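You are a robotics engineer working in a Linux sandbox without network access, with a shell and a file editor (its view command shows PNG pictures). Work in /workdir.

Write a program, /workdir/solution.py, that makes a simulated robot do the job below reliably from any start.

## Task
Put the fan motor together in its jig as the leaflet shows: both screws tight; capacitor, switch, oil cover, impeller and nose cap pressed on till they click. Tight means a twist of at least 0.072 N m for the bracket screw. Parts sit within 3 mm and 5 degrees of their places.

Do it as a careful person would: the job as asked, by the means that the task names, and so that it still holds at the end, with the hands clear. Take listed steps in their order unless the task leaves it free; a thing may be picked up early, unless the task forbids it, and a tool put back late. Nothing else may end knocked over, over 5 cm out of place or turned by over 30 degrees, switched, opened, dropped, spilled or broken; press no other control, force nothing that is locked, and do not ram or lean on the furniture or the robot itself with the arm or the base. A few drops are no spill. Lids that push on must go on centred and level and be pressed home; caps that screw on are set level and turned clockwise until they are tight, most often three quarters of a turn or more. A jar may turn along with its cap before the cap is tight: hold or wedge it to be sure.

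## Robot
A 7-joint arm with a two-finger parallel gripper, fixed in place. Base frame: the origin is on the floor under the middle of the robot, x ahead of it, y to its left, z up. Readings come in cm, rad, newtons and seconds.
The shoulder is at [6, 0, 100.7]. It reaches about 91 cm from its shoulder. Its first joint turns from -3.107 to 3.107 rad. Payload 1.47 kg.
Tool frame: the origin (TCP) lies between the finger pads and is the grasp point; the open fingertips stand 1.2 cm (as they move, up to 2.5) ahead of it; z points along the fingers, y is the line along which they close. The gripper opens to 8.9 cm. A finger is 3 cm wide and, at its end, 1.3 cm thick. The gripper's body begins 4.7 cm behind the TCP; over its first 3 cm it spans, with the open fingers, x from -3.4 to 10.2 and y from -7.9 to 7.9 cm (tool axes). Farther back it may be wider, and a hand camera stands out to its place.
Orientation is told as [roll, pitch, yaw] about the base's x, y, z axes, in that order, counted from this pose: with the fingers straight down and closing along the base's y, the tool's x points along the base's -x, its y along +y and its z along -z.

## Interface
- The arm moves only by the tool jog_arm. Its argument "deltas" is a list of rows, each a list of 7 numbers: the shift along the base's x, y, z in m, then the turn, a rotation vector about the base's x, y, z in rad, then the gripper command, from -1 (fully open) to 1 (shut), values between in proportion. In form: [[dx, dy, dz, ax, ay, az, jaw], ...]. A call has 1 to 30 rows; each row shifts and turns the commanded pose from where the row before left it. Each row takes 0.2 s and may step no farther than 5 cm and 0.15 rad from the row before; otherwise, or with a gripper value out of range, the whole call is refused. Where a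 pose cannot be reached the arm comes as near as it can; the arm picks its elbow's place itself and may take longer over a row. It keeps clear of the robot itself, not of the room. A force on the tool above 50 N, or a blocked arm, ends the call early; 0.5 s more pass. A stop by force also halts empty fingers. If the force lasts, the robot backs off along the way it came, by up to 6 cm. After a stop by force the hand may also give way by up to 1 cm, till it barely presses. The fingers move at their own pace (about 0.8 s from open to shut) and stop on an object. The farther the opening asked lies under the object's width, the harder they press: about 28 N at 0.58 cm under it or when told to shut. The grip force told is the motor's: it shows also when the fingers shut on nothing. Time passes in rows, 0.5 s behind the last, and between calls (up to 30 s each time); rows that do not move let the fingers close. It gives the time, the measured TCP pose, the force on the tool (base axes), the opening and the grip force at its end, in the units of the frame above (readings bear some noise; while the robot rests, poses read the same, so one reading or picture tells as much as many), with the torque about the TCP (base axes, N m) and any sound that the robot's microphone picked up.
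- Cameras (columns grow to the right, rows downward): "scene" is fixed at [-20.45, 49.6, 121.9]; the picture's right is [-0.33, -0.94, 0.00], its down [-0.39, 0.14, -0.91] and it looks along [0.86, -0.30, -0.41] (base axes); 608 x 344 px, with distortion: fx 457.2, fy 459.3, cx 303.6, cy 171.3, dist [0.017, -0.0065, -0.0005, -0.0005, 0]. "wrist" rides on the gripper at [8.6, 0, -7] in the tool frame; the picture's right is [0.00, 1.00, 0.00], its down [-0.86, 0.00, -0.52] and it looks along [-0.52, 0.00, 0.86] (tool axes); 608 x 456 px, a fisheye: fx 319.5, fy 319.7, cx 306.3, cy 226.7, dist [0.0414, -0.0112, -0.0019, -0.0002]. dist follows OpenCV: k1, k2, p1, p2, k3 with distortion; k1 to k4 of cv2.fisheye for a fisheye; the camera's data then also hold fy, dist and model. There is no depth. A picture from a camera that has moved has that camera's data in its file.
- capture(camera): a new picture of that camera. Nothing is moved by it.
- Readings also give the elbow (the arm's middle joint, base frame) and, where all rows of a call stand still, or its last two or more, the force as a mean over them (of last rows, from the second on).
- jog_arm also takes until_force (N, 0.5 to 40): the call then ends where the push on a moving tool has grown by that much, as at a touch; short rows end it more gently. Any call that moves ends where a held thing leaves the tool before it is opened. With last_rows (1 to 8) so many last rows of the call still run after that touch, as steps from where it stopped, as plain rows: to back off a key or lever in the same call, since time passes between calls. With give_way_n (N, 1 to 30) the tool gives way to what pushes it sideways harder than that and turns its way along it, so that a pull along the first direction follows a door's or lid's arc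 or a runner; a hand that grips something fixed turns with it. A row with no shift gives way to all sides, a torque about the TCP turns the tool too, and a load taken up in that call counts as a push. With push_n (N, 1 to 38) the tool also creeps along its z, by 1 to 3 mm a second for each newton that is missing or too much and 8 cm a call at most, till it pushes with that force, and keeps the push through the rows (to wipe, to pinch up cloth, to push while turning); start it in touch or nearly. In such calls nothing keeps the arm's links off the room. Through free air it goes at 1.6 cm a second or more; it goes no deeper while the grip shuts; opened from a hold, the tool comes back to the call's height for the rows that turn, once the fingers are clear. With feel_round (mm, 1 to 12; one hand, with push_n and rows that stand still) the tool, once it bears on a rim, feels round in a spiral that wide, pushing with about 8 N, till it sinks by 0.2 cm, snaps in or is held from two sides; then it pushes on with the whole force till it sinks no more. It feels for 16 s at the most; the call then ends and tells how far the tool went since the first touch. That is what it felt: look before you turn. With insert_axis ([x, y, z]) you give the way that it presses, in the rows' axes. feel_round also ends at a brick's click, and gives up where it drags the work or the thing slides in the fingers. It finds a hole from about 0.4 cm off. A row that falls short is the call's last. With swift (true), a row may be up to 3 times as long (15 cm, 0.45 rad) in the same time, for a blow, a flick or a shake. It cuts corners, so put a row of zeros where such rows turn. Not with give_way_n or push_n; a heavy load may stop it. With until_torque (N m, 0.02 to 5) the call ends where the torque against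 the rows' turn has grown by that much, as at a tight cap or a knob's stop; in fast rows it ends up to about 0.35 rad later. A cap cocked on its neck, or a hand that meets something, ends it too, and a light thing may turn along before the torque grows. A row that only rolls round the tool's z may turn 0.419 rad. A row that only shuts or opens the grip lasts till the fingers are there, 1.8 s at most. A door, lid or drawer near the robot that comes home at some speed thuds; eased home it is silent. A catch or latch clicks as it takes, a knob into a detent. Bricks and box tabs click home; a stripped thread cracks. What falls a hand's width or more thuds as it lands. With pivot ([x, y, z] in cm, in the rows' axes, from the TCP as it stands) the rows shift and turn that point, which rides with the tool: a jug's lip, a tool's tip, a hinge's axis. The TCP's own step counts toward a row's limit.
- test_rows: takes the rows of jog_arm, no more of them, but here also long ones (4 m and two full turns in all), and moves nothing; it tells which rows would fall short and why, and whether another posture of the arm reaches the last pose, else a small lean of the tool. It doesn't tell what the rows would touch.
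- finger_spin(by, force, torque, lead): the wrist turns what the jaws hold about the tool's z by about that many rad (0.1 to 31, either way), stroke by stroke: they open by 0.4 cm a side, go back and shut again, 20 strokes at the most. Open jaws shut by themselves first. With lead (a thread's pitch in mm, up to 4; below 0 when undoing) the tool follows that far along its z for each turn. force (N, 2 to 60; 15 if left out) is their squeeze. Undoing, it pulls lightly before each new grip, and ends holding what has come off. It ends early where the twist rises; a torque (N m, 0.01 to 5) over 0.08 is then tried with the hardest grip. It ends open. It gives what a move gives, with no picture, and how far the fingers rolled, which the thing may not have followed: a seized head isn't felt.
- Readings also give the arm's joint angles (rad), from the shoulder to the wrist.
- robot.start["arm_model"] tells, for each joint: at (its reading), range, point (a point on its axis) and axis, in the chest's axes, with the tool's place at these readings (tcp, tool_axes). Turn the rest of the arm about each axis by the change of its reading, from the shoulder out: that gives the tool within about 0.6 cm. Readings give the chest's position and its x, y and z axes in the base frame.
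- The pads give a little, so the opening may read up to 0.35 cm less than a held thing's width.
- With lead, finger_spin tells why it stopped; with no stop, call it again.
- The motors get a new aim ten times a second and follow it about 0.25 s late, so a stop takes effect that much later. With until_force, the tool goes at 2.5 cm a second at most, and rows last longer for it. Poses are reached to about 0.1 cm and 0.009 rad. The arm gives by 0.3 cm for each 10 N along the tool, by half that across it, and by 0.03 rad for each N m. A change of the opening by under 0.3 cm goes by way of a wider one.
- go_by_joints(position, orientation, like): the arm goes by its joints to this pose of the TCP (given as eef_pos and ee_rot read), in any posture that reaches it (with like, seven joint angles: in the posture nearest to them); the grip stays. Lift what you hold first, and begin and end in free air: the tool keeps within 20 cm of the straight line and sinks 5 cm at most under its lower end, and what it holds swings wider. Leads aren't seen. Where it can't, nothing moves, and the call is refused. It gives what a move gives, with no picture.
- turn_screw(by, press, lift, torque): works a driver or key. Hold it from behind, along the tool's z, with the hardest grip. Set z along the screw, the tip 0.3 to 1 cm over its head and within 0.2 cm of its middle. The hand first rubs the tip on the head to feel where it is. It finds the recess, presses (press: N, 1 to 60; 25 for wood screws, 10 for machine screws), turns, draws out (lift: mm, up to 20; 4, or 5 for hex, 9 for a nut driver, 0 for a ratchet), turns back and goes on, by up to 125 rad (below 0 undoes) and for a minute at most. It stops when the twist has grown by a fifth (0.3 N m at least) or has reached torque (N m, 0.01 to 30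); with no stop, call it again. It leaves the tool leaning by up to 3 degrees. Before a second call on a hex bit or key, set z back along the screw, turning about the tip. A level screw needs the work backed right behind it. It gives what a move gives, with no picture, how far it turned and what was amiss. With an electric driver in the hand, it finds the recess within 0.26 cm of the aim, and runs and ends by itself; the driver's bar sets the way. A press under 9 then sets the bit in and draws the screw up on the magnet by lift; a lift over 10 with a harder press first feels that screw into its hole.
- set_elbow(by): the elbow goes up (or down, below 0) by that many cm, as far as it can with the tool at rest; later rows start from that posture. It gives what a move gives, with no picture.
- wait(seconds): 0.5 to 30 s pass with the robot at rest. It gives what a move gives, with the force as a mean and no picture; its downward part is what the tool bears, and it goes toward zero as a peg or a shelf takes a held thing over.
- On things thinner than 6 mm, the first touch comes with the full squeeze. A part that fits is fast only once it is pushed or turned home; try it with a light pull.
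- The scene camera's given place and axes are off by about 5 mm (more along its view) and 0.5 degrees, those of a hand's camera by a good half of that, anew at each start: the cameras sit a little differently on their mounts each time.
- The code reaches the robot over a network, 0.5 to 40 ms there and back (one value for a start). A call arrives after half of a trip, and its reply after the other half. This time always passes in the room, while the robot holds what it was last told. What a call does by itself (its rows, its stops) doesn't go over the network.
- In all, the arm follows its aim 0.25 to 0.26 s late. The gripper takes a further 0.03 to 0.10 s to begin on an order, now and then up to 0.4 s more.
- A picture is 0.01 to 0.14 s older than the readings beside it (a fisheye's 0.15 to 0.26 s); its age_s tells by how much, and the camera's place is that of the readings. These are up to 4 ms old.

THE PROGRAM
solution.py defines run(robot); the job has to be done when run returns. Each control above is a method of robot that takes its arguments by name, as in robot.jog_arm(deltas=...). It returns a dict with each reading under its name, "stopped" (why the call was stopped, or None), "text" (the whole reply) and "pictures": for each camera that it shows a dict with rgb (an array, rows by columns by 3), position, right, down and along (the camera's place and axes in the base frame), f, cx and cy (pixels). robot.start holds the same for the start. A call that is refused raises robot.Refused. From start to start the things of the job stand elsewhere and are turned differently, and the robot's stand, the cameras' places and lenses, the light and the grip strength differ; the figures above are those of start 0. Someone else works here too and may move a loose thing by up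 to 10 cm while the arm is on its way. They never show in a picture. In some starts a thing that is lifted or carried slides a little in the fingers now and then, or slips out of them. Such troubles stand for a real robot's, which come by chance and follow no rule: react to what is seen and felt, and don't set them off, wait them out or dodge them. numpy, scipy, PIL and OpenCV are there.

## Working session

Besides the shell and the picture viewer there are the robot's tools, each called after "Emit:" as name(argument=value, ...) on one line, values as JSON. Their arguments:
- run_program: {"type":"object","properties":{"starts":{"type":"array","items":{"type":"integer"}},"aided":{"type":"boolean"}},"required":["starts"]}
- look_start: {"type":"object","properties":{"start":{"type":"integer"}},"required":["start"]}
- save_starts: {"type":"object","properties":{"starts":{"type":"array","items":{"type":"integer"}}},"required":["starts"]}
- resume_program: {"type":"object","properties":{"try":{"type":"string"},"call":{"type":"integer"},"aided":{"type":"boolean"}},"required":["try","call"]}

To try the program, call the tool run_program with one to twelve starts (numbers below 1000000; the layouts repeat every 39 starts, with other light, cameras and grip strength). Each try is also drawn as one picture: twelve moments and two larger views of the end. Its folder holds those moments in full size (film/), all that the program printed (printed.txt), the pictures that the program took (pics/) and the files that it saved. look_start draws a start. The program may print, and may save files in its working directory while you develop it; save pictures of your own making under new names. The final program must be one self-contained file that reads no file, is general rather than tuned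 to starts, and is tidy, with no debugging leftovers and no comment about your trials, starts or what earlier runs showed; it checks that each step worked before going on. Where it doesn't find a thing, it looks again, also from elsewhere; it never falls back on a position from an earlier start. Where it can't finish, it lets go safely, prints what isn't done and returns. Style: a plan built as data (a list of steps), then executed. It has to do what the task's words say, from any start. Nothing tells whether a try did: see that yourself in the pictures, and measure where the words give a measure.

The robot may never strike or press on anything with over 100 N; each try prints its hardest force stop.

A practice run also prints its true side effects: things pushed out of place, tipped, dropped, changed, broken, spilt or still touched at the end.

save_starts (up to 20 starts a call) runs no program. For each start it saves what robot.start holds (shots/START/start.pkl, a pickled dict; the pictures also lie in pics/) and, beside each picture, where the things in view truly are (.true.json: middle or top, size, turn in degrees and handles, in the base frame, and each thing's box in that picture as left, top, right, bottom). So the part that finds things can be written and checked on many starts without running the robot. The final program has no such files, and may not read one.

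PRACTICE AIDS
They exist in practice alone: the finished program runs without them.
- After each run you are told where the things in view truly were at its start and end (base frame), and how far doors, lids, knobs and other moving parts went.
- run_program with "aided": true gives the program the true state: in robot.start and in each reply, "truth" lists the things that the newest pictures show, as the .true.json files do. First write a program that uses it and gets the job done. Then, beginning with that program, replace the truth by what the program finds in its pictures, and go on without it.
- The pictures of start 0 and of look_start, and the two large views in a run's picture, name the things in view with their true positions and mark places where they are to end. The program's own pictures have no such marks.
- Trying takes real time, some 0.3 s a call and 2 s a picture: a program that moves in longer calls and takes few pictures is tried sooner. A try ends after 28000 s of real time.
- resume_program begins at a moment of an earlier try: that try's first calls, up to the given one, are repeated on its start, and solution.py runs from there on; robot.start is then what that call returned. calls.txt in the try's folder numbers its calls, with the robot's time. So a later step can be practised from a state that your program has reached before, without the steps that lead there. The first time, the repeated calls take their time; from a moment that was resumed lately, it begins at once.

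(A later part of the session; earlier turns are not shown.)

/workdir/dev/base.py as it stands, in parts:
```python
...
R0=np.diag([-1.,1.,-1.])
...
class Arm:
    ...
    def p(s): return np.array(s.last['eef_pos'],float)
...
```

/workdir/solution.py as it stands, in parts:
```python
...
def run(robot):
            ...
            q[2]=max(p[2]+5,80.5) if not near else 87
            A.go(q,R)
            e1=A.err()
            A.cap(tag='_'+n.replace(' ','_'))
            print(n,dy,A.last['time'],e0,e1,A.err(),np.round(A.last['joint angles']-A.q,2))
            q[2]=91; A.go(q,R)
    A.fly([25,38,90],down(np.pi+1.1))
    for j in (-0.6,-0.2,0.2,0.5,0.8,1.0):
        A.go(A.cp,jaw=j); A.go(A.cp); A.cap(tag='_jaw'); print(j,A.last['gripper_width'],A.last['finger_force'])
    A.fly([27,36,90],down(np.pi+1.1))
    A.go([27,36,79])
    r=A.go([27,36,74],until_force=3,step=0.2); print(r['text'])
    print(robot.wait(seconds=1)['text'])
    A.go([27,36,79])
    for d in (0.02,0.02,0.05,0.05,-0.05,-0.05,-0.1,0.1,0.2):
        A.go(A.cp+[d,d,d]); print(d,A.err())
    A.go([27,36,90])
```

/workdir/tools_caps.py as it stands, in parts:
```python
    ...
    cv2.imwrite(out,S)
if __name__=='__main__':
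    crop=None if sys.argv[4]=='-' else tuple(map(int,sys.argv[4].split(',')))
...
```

View /workdir/tmp/a.png

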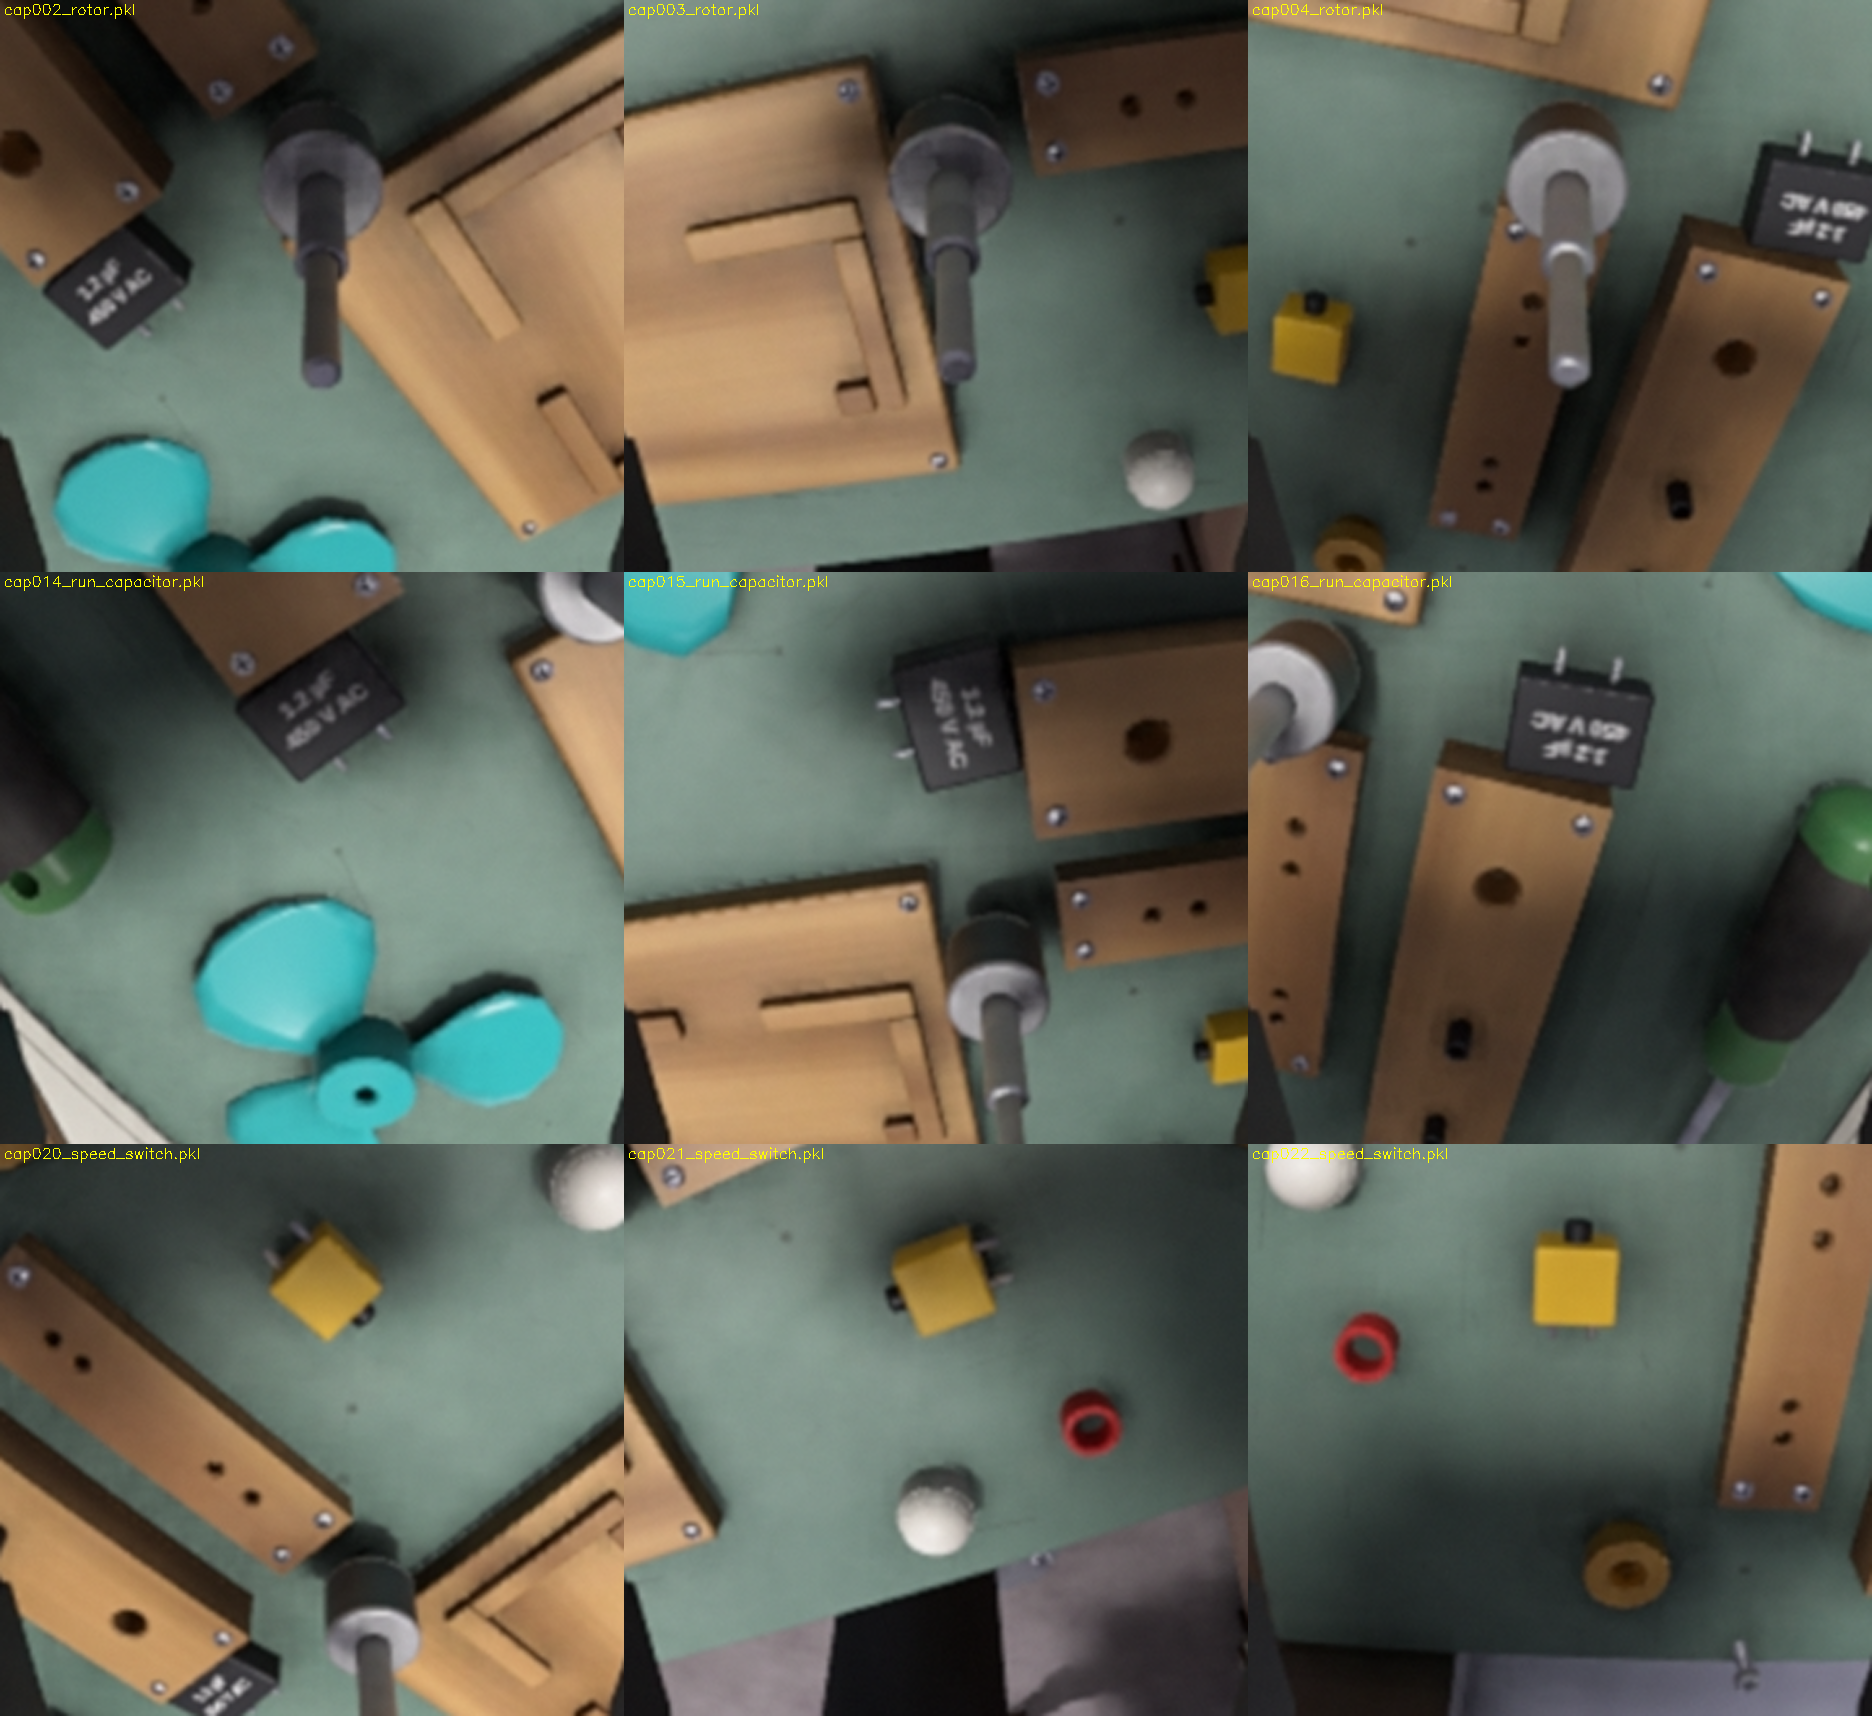

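View /workdir/tmp/b.png

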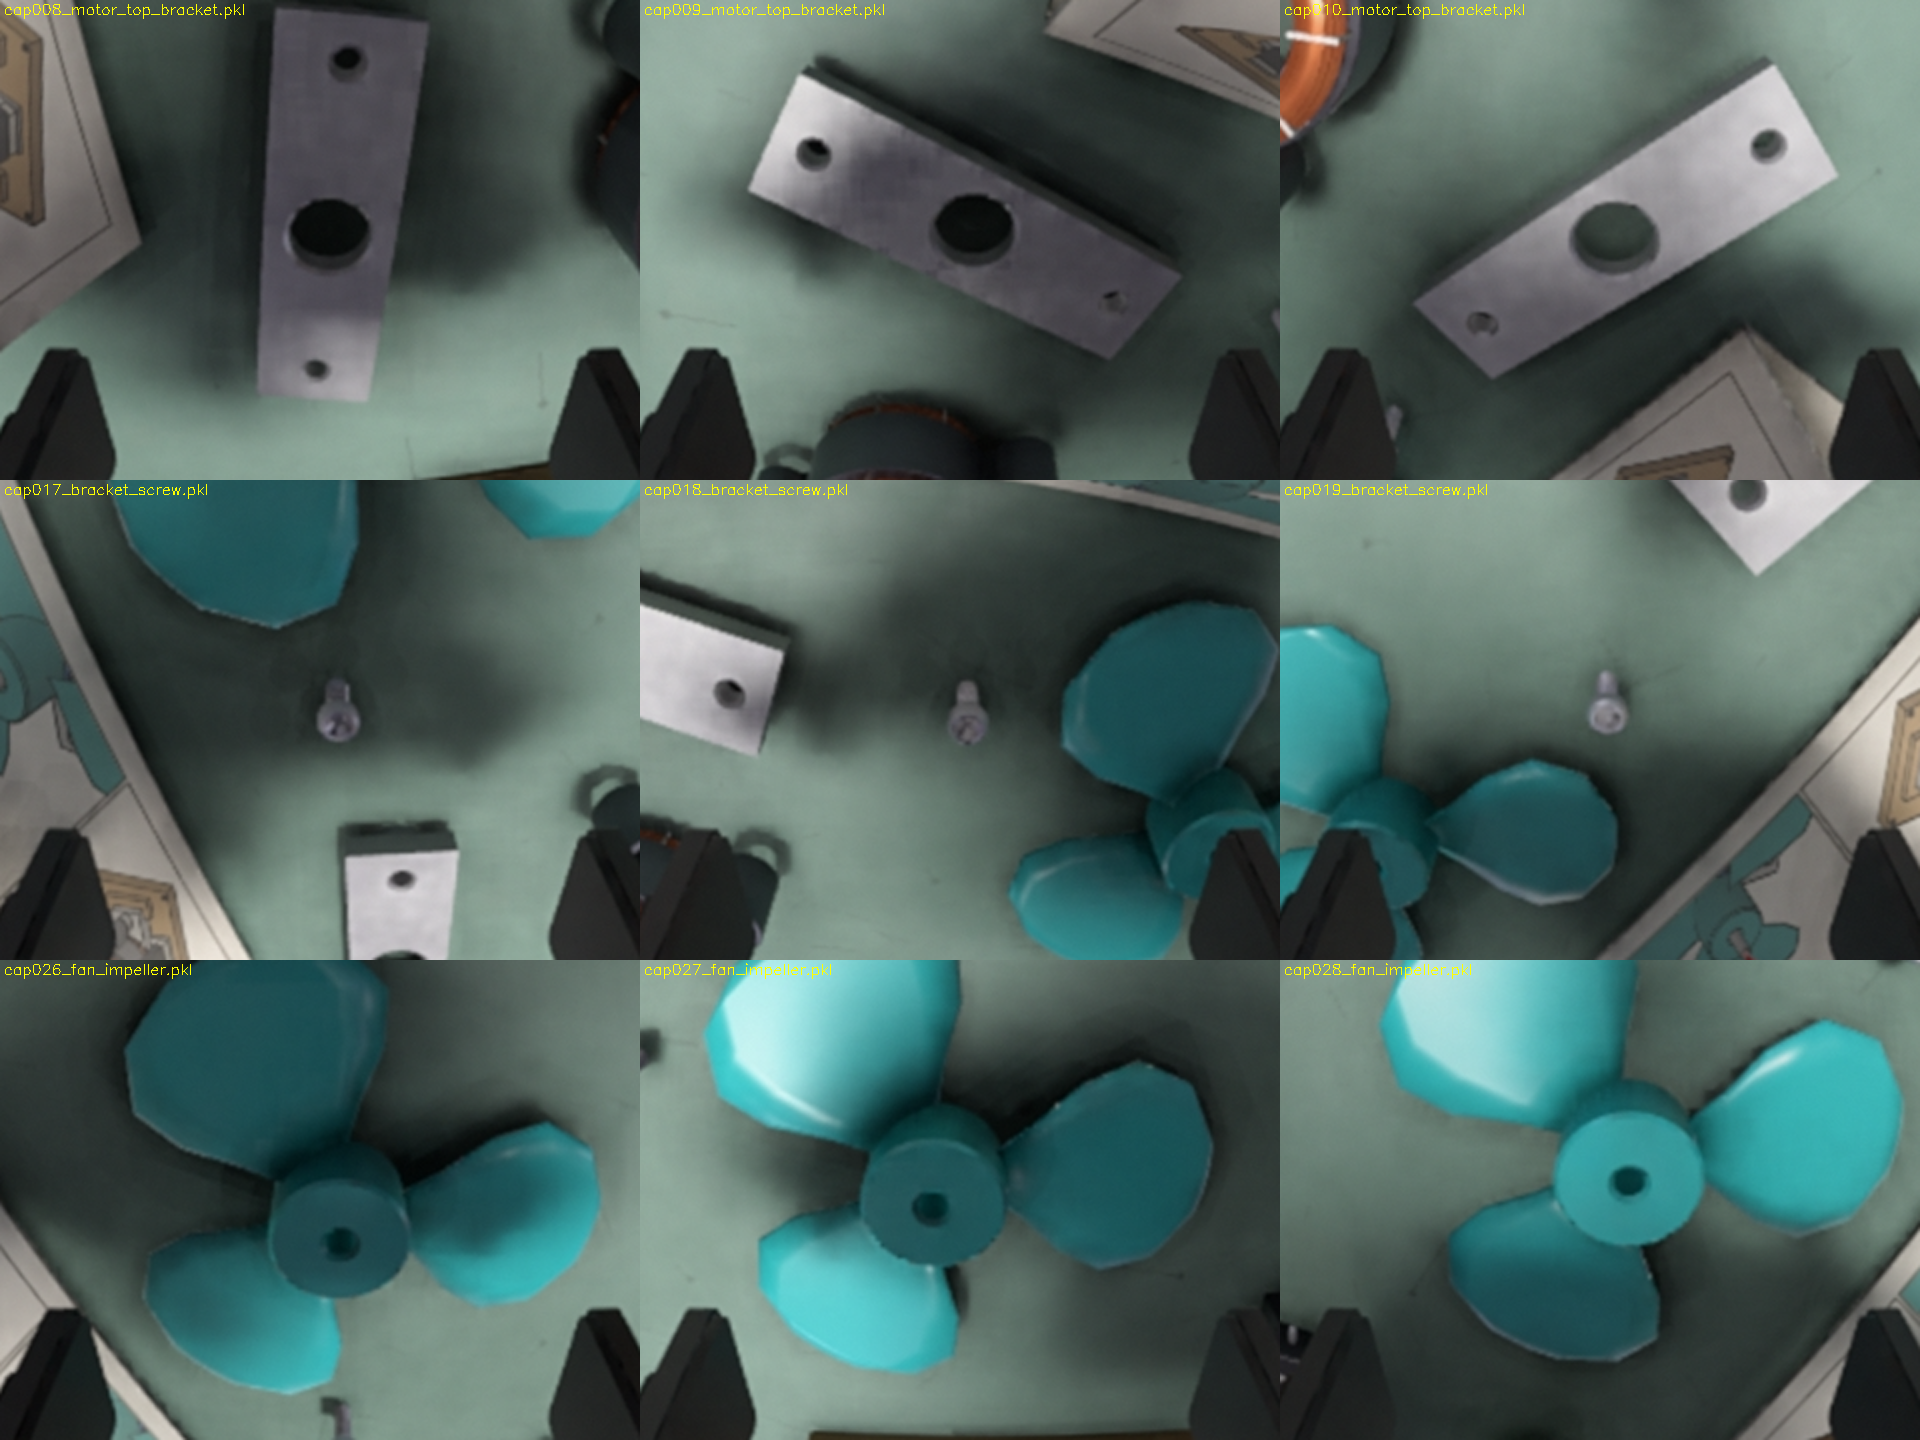

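```bash
cd /workdir; mkdir -p src; cat > dev/camlib.py <<'E'
import numpy as np, cv2, pickle, glob
from scipy.spatial.transform import Rotation as Rot
class Cam:
    def __init__(s,p,d=np.zeros(6)):
        s.raw=p; s.rgb=p['rgb']; s.f=np.array([p['f'],p.get('fy',p['f'])]); s.c=np.array([p['cx'],p['cy']]); s.k=np.array(p['dist']); s.fish=p['model']=='fisheye'
        R=np.stack([p['right'],p['down'],p['along']],1); u,_,v=np.linalg.svd(R); s.R0=u@v; s.p0=np.array(p['position'],float); s.set(d)
    def set(s,d):
        s.R=s.R0@Rot.from_rotvec(d[3:6]).as_matrix(); s.p=s.p0+s.R0@d[:3]
    def proj(s,X):
        c=(np.asarray(X,float)-s.p)@s.R; r=np.hypot(c[...,0],c[...,1])+1e-9
        if not s.fish:
            x=c[...,:2]/c[...,2:]; r2=(x**2).sum(-1,keepdims=True); return x*(1+s.k[0]*r2+s.k[1]*r2**2)*s.f+s.c
        t=np.arctan2(r,c[...,2]); t2=t*t; k=s.k
        return c[...,:2]*(t*(1+t2*(k[0]+t2*(k[1]+t2*(k[2]+t2*k[3]))))/r)[...,None]*s.f+s.c
    def ray(s,uv):
        x=(np.asarray(uv,float)-s.c)/s.f; d=np.linalg.norm(x,axis=-1)+1e-9; t=d.copy(); k=s.k
        if not s.fish:
            y=x.copy()
            for _ in range(5): r2=(y**2).sum(-1,keepdims=True); y=x/(1+k[0]*r2+k[1]*r2**2)
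            v=np.concatenate([y,np.ones_like(y[...,:1])],-1); return v/np.linalg.norm(v,axis=-1,keepdims=True)@s.R.T
        for _ in range(8): t2=t*t; t=d/(1+t2*(k[0]+t2*(k[1]+t2*(k[2]+t2*k[3]))))
        return np.concatenate([x*(np.sin(t)/d)[...,None],np.cos(t)[...,None]],-1)@s.R.T
    def onz(s,uv,z):
        r=s.ray(uv); return s.p+r*((z-s.p[2])/r[...,2])[...,None]
def load(f,d=np.zeros(6)):
    D=pickle.load(open(f,'rb')); c=Cam(D['pictures']['wrist'],d); c.D=D; c.name=f; return c
def ortho(c,o,yaw,z,x0,x1,y0,y1,ppc=40,grid=True):
    xs=np.arange(x0,x1,1/ppc); ys=np.arange(y1,y0,-1/ppc); X,Y=np.meshgrid(xs,ys); C,S=np.cos(yaw),np.sin(yaw)
    P=np.stack([o[0]+C*X-S*Y,o[1]+S*X+C*Y,np.full_like(X,z)],-1); uv=c.proj(P).astype(np.float32)
    im=cv2.remap(c.rgb[:,:,::-1].copy(),uv[...,0],uv[...,1],cv2.INTER_CUBIC)
    if grid:
        st=1 if ppc>25 else 5
        for x in range(int(np.ceil(x0/st))*st,int(x1)+1,st):
            cv2.putText(im,str(x),(int((x-x0)*ppc)-4,12),0,.4,(0,255,255),1)
            for y in range(int(np.ceil(y0/st))*st,int(y1)+1,st): cv2.circle(im,(int((x-x0)*ppc),int((y1-y)*ppc)),1,(0,0,255),-1)
        for y in range(int(np.ceil(y0/st))*st,int(y1)+1,st): cv2.putText(im,str(y),(2,int((y1-y)*ppc)+4),0,.4,(0,255,255),1)
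    return im
E
cat > tmp/o.py <<'E'
import sys; sys.path.insert(0,'dev')
from camlib import *
c=load('runs/007_start3/cap001.pkl')
a=ortho(c,[39.6,32.0],np.radians(-45),75.2,-38,36,-14,24,24)
c=load('runs/006_start3/cap003.pkl')
b=ortho(c,[39.6,32.0],np.radians(-45),75.2,-10,36,-12,14,38.6)
cv2.imwrite('tmp/a.png',np.vstack([a[:,:1775],b[:,:1775]]))
E
python3 tmp/o.py
```

```text
(no output)
```

View /workdir/tmp/a.png

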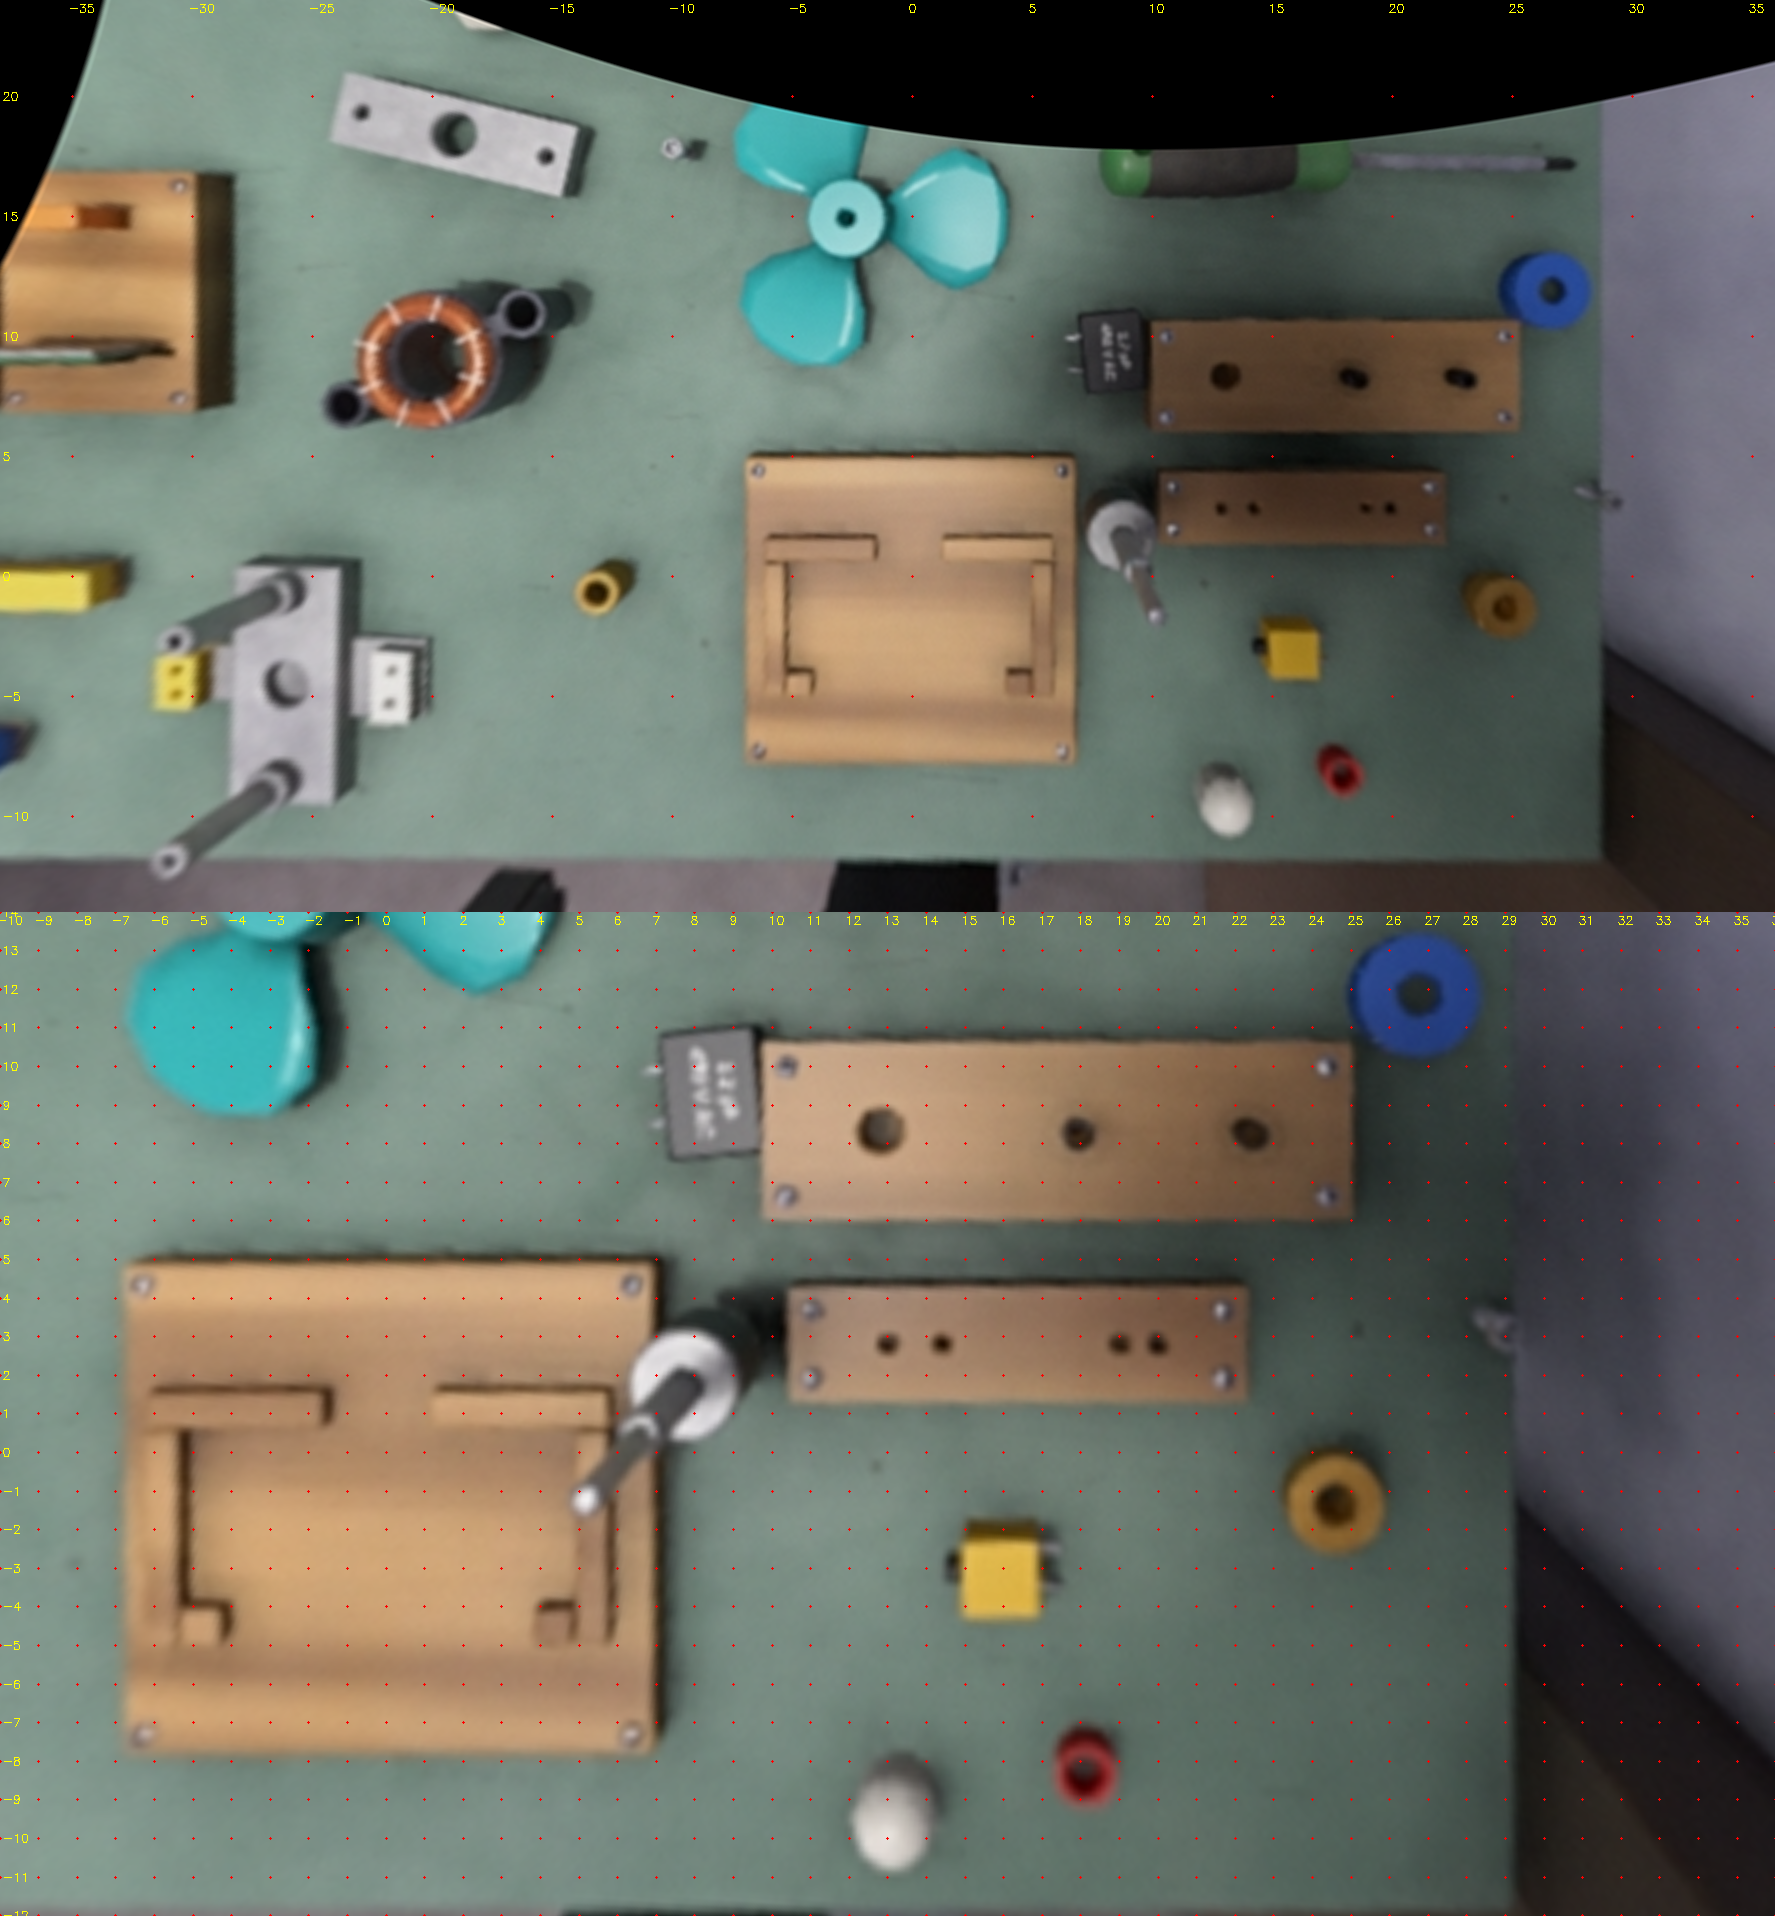

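```bash
cd /workdir; cat > src/10_geometry.py <<'E'
import numpy as np
import cv2
from scipy import ndimage
from scipy.spatial.transform import Rotation

# Lengths are in cm and angles in rad; poses are 4 x 4 matrices.

EX, EY, EZ = np.eye(3)
DEG = np.pi / 180


class Trouble(Exception):
    """A step could not be done."""


def unit(v):
    v = np.asarray(v, float)
    return v / (np.linalg.norm(v, axis=-1, keepdims=True) + 1e-12)


def turn(rotvec):
    return Rotation.from_rotvec(rotvec).as_matrix()


def rotvec(matrix):
    return Rotation.from_matrix(matrix).as_rotvec()


def wrap(angle, period=2 * np.pi):
    return (angle + period / 2) % period - period / 2


def pose(place=(0, 0, 0), rot=None, yaw=0.0):
    m = np.eye(4)
    m[:3, :3] = turn(EZ * yaw) @ (np.eye(3) if rot is None else rot)
    m[:3, 3] = place
    return m


def inverse(m):
    return pose(-m[:3, :3].T @ m[:3, 3], m[:3, :3].T)


def apply(m, points):
    return np.asarray(points, float) @ m[:3, :3].T + m[:3, 3]


def shifted(m, by):
    return pose(m[:3, 3] + by, m[:3, :3])


def nudged(m, step, about=None):
    """The pose m after a shift step[:3] and a turn step[3:] about a point."""
    about = m[:3, 3] if about is None else about
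    r = turn(step[3:])
    return pose(about + r @ (m[:3, 3] - about) + step[:3], r @ m[:3, :3])


def gap(a, b):
    """Distance and angle between two poses."""
    return np.linalg.norm(a[:3, 3] - b[:3, 3]), np.linalg.norm(rotvec(a[:3, :3] @ b[:3, :3].T))


def heading(m):
    return np.arctan2(m[1, 0], m[0, 0])


def steps_over(length, spacing):
    n = max(1, int(round(length / spacing + 0.01)))
    return (np.arange(n) + 0.5) / n


def ring(t):
    return np.stack([np.cos(t), np.sin(t), np.zeros_like(t)], -1)


class Shape:
    """A solid made of boxes (x0, x1, y0, y1, z0, z1) and of rods along z (x, y, radius, z0, z1).

    Bores (like rods), balls (z, radius) and rims (closed polygons) add edges that pictures show.
    """

    def __init__(self, boxes=(), rods=(), bores=(), balls=(), rims=()):
        self.boxes = np.array(boxes, float).reshape(-1, 3, 2)
        self.rods = np.array(rods, float).reshape(-1, 5)
        self.bores, self.balls, self.rims = bores, balls, [np.array(r, float) for r in rims]
        self._cache = {}

    def distance(self, points):
        """Signed distance of points from the solid."""
        p = points[..., None, :]
        parts = []
        if len(self.boxes):
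            parts.append(np.maximum(self.boxes[:, :, 0] - p, p - self.boxes[:, :, 1]))
        if len(self.rods):
            x, y, r, z0, z1 = self.rods.T
            side = np.hypot(p[..., 0] - x, p[..., 1] - y) - r
            parts.append(np.stack([side, np.maximum(z0 - p[..., 2], p[..., 2] - z1)], -1))
        return np.min([(np.linalg.norm(np.maximum(d, 0), axis=-1) + np.minimum(d.max(-1), 0)).min(-1)
                       for d in parts], axis=0)

    def hides(self, points, eye):
        """Which points does the solid hide from the eye?"""
        p = points[:, None, :]
        d = eye - p
        d = np.where(np.abs(d) < 1e-9, 1e-9, d)
        hidden = np.zeros(len(points), bool)
        if len(self.boxes):
            a, b = (self.boxes[:, :, 0] - p) / d, (self.boxes[:, :, 1] - p) / d
            hidden |= (np.minimum(a, b).max(-1).clip(0) < np.maximum(a, b).min(-1).clip(None, 1)).any(1)
        if len(self.rods):
            off, flat = p[..., :2] - self.rods[:, :2], d[..., :2]
            aa, ab = (flat ** 2).sum(-1), (off * flat).sum(-1)
            root = np.sqrt((ab ** 2 - aa * ((off ** 2).sum(-1) - self.rods[:, 2] ** 2)).clip(0))
            a, b = (self.rods[:, 3] - p[..., 2]) / d[..., 2], (self.rods[:, 4] - p[..., 2]) / d[..., 2]
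            hidden |= (np.maximum((-ab - root) / aa, np.minimum(a, b)).clip(0)
                       < np.minimum((-ab + root) / aa, np.maximum(a, b)).clip(None, 1)).any(1)
        return hidden

    def _creases(self, spacing):
        found = []
        for box in self.boxes:
            for axis in range(3):
                j, k = (axis + 1) % 3, (axis + 2) % 3
                t = steps_over(box[axis, 1] - box[axis, 0], spacing)
                for sj in (0, 1):
                    for sk in (0, 1):
                        p, out = np.empty((len(t), 3)), np.zeros(3)
                        p[:, axis] = box[axis, 0] + t * (box[axis, 1] - box[axis, 0])
                        p[:, j], p[:, k] = box[j, sj], box[k, sk]
                        out[j], out[k] = 2 * sj - 1, 2 * sk - 1
                        found.append((p, np.eye(3)[axis], out))
        for rounds, sign in ((self.rods, 1), (self.bores, -0.2)):
            for x, y, r, z0, z1 in rounds:
                out = ring(2 * np.pi * steps_over(max(2 * np.pi * r, 8 * spacing), spacing))
                for z, up in ((z0, -1), (z1, 1)):
                    found.append((out * r + (x, y, z), np.cross(EZ, out), out * sign + EZ * up))
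        for rim in self.rims:
            for a, b in zip(rim[:-1], rim[1:]):
                t = steps_over(np.linalg.norm(b - a), spacing)
                found.append((a + t[:, None] * (b - a), unit(b - a), EZ * 0))
        return found

    def edges(self, eye, spacing):
        """Points on the edges and outlines as the eye sees them, their directions, and the way out."""
        if spacing not in self._cache:
            found = self._creases(spacing)
            self._cache[spacing] = [np.concatenate([np.broadcast_to(f[i], f[0].shape) for f in found])
                                    for i in range(3)]
        found = [self._cache[spacing]]
        for x, y, r, z0, z1 in self.rods:
            towards = np.arctan2(eye[1] - y, eye[0] - x)
            half = np.arccos(min(1, r / (np.hypot(eye[0] - x, eye[1] - y) + 1e-9)))
            z = z0 + (z1 - z0) * steps_over(z1 - z0, spacing)
            for out in ring(towards + np.array([-half, half])):
                found.append((out * r + (x, y, 0) + z[:, None] * EZ, EZ, out))
        for z, r in self.balls:
            view = eye - EZ * z
            a, sine = unit(np.cross(view, (0.6, 0.8, 0.01))), r / np.linalg.norm(view)
            flat = ring(2 * np.pi * steps_over(2 * np.pi * r, spacing))[:, :2] @ [a, np.cross(unit(view), a)]
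            out = flat * np.sqrt(1 - sine ** 2) + unit(view) * sine
            found.append((out * r + EZ * z, np.cross(unit(view), flat), out))
        return [np.concatenate([np.broadcast_to(f[i], f[0].shape) for f in found]) for i in range(3)]

    def skin(self, spacing):
        """Points spread over the surface, corners and rims included."""
        if ("skin", spacing) not in self._cache:
            def span(a, b):
                return np.linspace(a, b, int(np.ceil((b - a) / spacing)) + 1)
            found = []
            for box in self.boxes:
                p = np.stack(np.meshgrid(*[span(*side) for side in box]), -1).reshape(-1, 3)
                found.append(p[((p == box[:, 0]) | (p == box[:, 1])).any(1)])
            for x, y, r, z0, z1 in self.rods:
                for radius in span(0, r):
                    out = ring(2 * np.pi * steps_over(max(2 * np.pi * radius, 6 * spacing * (radius > 0)), spacing))
                    found += [out * radius + (x, y, z) for z in (span(z0, z1) if radius == r else (z0, z1))]
            p = np.concatenate(found)
            self._cache["skin", spacing] = p[self.distance(p) > -0.02]
        return self._cache["skin", spacing]
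E
cat > dev/fitlib.py <<'E'
import sys; sys.path.insert(0,'/workdir/dev')
exec(open('/workdir/src/10_geometry.py').read())
from camlib import *
R0=np.diag([-1.,1.,-1.])
def toolpose(D): return pose(D['eef_pos'],Rotation.from_euler('xyz',D['ee_rot']).as_matrix()@R0)
def tipz(w): return 1.2-4.204+np.sqrt(5.5**2-((w-8.9)/2+3.5465)**2)
def hand(w):
    t=tipz(w); h=w/2
    B=[(-3.6,3.6,-7,7,-14,-5)]
    for s in (1,-1):
        for a,b,z0,z1 in ((h-.05,h+1.3,t-4,t+.1),(h,h+3.7,t-8,t-3.5)):
            B.append((-1.65,1.65,*sorted((s*a,s*b)),z0,z1))
    return Shape(B)
def prep(c):
    if not hasattr(c,'im'):
        x=cv2.GaussianBlur(c.rgb.astype(np.float32),(0,0),0.6)
        x=np.sqrt(x+10); m=x.mean(-1,keepdims=True); c.im=(x+ (x-m)*1.0)
        c.tool=toolpose(c.D); c.hand=hand(c.D['gripper_width'])
def visible(c,shape,T,others,spacing):
    eye=apply(inverse(T),c.p); P,Tn,O=shape.edges(eye,spacing)
    Q=P+0.02*O; ok=~shape.hides(Q,eye); W=apply(T,Q)
    ok&=W[:,2]>73.9
    uv=c.proj(apply(T,P)); ok&=(uv[:,0]>8)&(uv[:,0]<600)&(uv[:,1]>8)&(uv[:,1]<410)&(np.linalg.norm(uv-c.c,axis=1)<345)
    for s,M in others+[(c.hand,c.tool)]:
        I=inverse(M); i=np.flatnonzero(ok); ok[i]&=~s.hides(apply(I,W[i]),apply(I,c.p))
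    return eye,P,Tn,ok
def measure(c,X,D,rng,sig):
    uv=c.proj(X); t=unit(c.proj(X+0.01*D)-uv); n=np.stack([-t[:,1],t[:,0]],1)
    s=np.arange(-rng-1,rng+1.01,0.5)
    prof=0
    for k in (-1,0,1):
        g=(uv[:,None]+n[:,None]*s[:,None]+t[:,None]*k).astype(np.float32)
        prof=prof+cv2.remap(c.im,g[...,0],g[...,1],cv2.INTER_CUBIC)/3
    G=np.linalg.norm(prof[:,2:]-prof[:,:-2],axis=-1); s=s[1:-1]
    pk=(G[:,1:-1]>=G[:,2:])&(G[:,1:-1]>G[:,:-2])
    sc=np.where(pk,np.minimum(G[:,1:-1],1.0)*np.exp(-.5*(s[1:-1]/sig)**2),0); j=sc.argmax(1)+1; i=np.arange(len(j))
    a,b,d=G[i,j-1],G[i,j],G[i,j+1]
    off=s[j]+0.25*(a-d)/np.minimum(a-2*b+d,-1e-6)
    w=np.where(sc.max(1)>0,np.clip((b-0.12)/0.5,0,1),0)
    return uv,n,np.clip(off,-rng,rng),w
def bundle(objs,cams,d,sched,fitcam=True,verbose=True,spacing=0.25,maxd=45):
    """objs: dict(make, dims{}, free[], T, dof[], views)"""
    for c in cams: prep(c)
    idx=6
    for o in objs: o['i']=idx; idx+=len(o['dof'])+len(o['free'])
    for sig in sched:
        H=np.eye(idx)*1e-1; g=np.zeros(idx); allr=[]
        for o in objs:
            o['shape']=o['make'](**o['dims']); o['pert']=[o['make'](**{**o['dims'],k:o['dims'][k]+1e-4}) for k in o['free']]; o['res']=[]
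        for c in cams:
            c.set(d); c.res=[]
            for o in objs:
                if np.linalg.norm(o['T'][:3,3]-c.p)>o.get('maxd',maxd) or (o.get('skip') and o['skip'](c)): continue
                eye,P,Tn,ok=visible(c,o['shape'],o['T'],[(q['shape'],q['T']) for q in objs if q is not o and not (q.get('skip') and q['skip'](c))],spacing)
                if ok.sum()<6: continue
                X=apply(o['T'],P[ok]); uv,n,off,w=measure(c,X,Tn[ok]@o['T'][:3,:3].T,max(2,int(2.5*sig)),sig)
                w=w*np.where(X[:,2]<74.1,0.2,1)
                J=[];cols=[]
                if fitcam:
                    for k in range(6):
                        c.set(d+np.eye(6)[k]*1e-4); J.append(((c.proj(X)-uv)*n).sum(1)/1e-4); cols.append(k)
                    c.set(d)
                for a,k in enumerate(o['dof']):
                    J.append(((c.proj(apply(nudged(o['T'],np.eye(6)[k]*1e-4),P[ok]))-uv)*n).sum(1)/1e-4); cols.append(o['i']+a)
                for a,s in enumerate(o['pert']):
                    P2=s.edges(eye,spacing)[0]
                    J.append(((c.proj(apply(o['T'],P2[ok]))-uv)*n).sum(1)/1e-4 if len(P2)==len(P) else np.zeros(len(uv))); cols.append(o['i']+len(o['dof'])+a)
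                J=np.array(J).T; ww=w/(1+(off/(0.5*sig))**2)
                H[np.ix_(cols,cols)]+=J.T@(J*ww[:,None]); g[cols]+=J.T@(ww*off)
                c.res.append((uv,n,off,w)); o['res'].append(off[w>.5]); allr.append(off[w>.5])
        H+=np.diag([0]*6+[30]*(idx-6))
        x=np.linalg.solve(H,g); d=d+x[:6]
        for o in objs:
            st=np.zeros(6); st[o['dof']]=x[o['i']:o['i']+len(o['dof'])]; o['T']=nudged(o['T'],st)
            for a,k in enumerate(o['free']): o['dims'][k]+=x[o['i']+len(o['dof'])+a]
        r=np.concatenate(allr)
        if verbose: print('sig',sig,'n',len(r),'mad %.3f'%np.median(np.abs(r)),np.round(d[:3],3),np.round(d[3:]/DEG,3))
    for c in cams: c.set(d)
    return d
def report(objs,B=np.eye(4)):
    for o in objs:
        r=np.concatenate(o['res']) if o['res'] else np.zeros(1); T=inverse(B)@o['T']
        print(o['name'],np.round(T[:3,3],3),'yaw %.2f'%(heading(T)/DEG),'n',len(r),'mad %.2f'%np.median(np.abs(r)),{k:round(float(v),3) for k,v in o['dims'].items()})
def overlay(c,ctr=None,half=(150,110),s=3):
    im=cv2.resize(c.rgb[:,:,::-1].copy(),None,fx=s,fy=s,interpolation=cv2.INTER_CUBIC)
    im=(255*(im/255.)**0.7).astype(np.uint8)
    for uv,n,off,w in c.res:
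        for p,o,ww in zip(uv,off,w):
            cv2.circle(im,tuple(np.round((p+.5)*s-.5).astype(int)),1,(0,255,0) if ww>.2 and abs(o)<.7 else (0,0,255),-1)
    if ctr is not None:
        u=c.proj(ctr).astype(int); u=np.clip(u,half,np.array([608,456])-half)
        im=im[(u[1]-half[1])*s:(u[1]+half[1])*s,(u[0]-half[0])*s:(u[0]+half[0])*s]
    return im
def grid(ims,cols,out='/workdir/tmp/a.png'):
    h=max(i.shape[0] for i in ims); w=max(i.shape[1] for i in ims)
    S=np.zeros(((len(ims)+cols-1)//cols*h,cols*w,3),np.uint8)
    for k,i in enumerate(ims): S[k//cols*h:k//cols*h+i.shape[0],k%cols*w:k%cols*w+i.shape[1]]=i
    cv2.imwrite(out,S)
E
cat > dev/fit1.py <<'E'
exec(open('/workdir/dev/fitlib.py').read())
def dots(hx,hy,e,h,r=0.26): return [(sx*(hx-e),sy*(hy-e),r,0,h+.02) for sx in(1,-1) for sy in (1,-1)]
def jig(hx,hy,h,rh,xi,xo,y0,y1,y2,y3,g,sx,e):
    B=[(-hx,hx,-hy,hy,0,h)]
    for s in (1,-1):
        for a,b,c,d in ((g,xo,y2,y3),(xi,xo,y0,y2),(sx,xi,y0,y1)): B.append((*sorted((s*a,s*b)),c,d,h,rh))
    return Shape(B,bores=dots(hx,hy,e,h))
def holder(hx,hy,h,x1,r1,x2,x3,pr,ph,e):
    return Shape([(-hx,hx,-hy,hy,0,h)],[(x2,0,pr,h,ph),(x3,0,pr,h,ph)],[(x1,0,r1,0,h)]+dots(hx,hy,e,h))
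def strip(hx,hy,h,x1,s1,x2,s2,r,e):
    return Shape([(-hx,hx,-hy,hy,0,h)],[],[(x,0,r,0,h) for x in (x1-s1,x1+s1,x2-s2,x2+s2)]+dots(hx,hy,e,h))
B=pose([39.6,32,74],yaw=-45*DEG)
def O(name,make,T,dof=(0,1,5),free=None,**dims): return dict(name=name,make=make,T=T,dof=list(dof),dims=dims,free=list(dims) if free is None else free)
objs=[O('jig',jig,B@pose([.1,-1.4,0]),hx=6.9,hy=6.4,h=1.2,rh=1.7,xi=5.1,xo=5.9,y0=-3.4,y1=-2.6,y2=2.1,y3=2.9,g=1.4,sx=4.1,e=.6),
O('holder',holder,B@pose([17.3,8.4,0]),hx=7.3,hy=2.2,h=2.0,x1=-4.4,r1=.55,x2=.6,x3=4.7,pr=.35,ph=2.9,e=.6),
O('strip',strip,B@pose([16.3,2.9,0]),hx=5.9,hy=1.5,h=1.2,x1=-2.7,s1=.7,x2=3.2,s2=.5,r=.22,e=.6)]
objs[0]['free'].remove('h')
files=sorted(glob.glob('runs/007_start3/cap*.pkl'))+sorted(glob.glob('runs/006_start3/cap*.pkl'))[:14]
cams=[load(f) for f in files]
if __name__=='__main__':
    fr=[o['free'] for o in objs]
    for o in objs: o['free']=[]
    d=bundle(objs,cams,np.zeros(6),[6,5,4,4,3],spacing=.5)
    for o,f in zip(objs,fr): o['free']=f
    d=bundle(objs,cams,d,[3,3,2,2,2,1.5,1,1,1],spacing=.4)
    report(objs,B)
    pickle.dump((d,[(o['T'],o['dims']) for o in objs]),open('tmp/fit1.pkl','wb'))
    grid([overlay(cams[i],s=2)[:760,100:1100] for i in (32,33,35,39)],2)
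E
time python3 dev/fit1.py
```

```text
sig 6 n 16863 mad 2.125 [-0.057  0.025 -0.071] [-0.065 -0.02   0.021]
sig 5 n 17019 mad 1.740 [-0.103  0.056 -0.127] [-0.095 -0.033  0.034]
sig 4 n 16993 mad 1.442 [-0.135  0.093 -0.168] [-0.096 -0.047  0.029]
sig 4 n 17274 mad 1.240 [-0.153  0.128 -0.196] [-0.091 -0.086  0.002]
sig 3 n 17285 mad 1.051 [-0.156  0.159 -0.21 ] [-0.064 -0.13  -0.029]
sig 3 n 20287 mad 0.957 [-0.174  0.178 -0.243] [-0.07  -0.154 -0.047]
sig 3 n 20247 mad 0.495 [-0.186  0.182 -0.263] [-0.096 -0.16  -0.05 ]
sig 2 n 20143 mad 0.351 [-0.19   0.184 -0.271] [-0.106 -0.159 -0.053]
sig 2 n 20323 mad 0.321 [-0.192  0.185 -0.276] [-0.111 -0.156 -0.056]
sig 2 n 20363 mad 0.306 [-0.194  0.187 -0.279] [-0.112 -0.154 -0.058]
sig 1.5 n 20247 mad 0.301 [-0.194  0.189 -0.281] [-0.11  -0.154 -0.058]
sig 1 n 20037 mad 0.293 [-0.194  0.19  -0.284] [-0.111 -0.154 -0.059]
sig 1 n 20027 mad 0.289 [-0.195  0.191 -0.285] [-0.111 -0.153 -0.059]
sig 1 n 20033 mad 0.289 [-0.195  0.191 -0.286] [-0.111 -0.153 -0.059]
jig [-0.42  -1.645  0.   ] yaw 0.06 n 10281 mad 0.31 {'hx': 6.978, 'hy': 6.465, 'h': 1.2, 'rh': 1.795, 'xi': 5.145, 'xo': 5.99, 'y0': -3.265, 'y1': -2.346, 'y2': 2.367, 'y3': 3.228, 'g': 1.381, 'sx': 4.015, 'e': 0.587}
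holder [17.094  8.357  0.   ] yaw -0.00 n 5045 mad 0.26 {'hx': 7.521, 'hy': 2.271, 'h': 2.078, 'x1': -4.516, 'r1': 0.548, 'x2': 0.495, 'x3': 4.791, 'pr': 0.357, 'ph': 3.041, 'e': 0.622}
strip [16.094  2.657  0.   ] yaw -0.00 n 4707 mad 0.28 {'hx': 6.02, 'hy': 1.523, 'h': 1.165, 'x1': -2.727, 's1': 0.694, 'x2': 3.147, 's2': 0.508, 'r': 0.205, 'e': 0.618}
real	0m23.119s
user	0m22.149s
sys	0m0.732s
```

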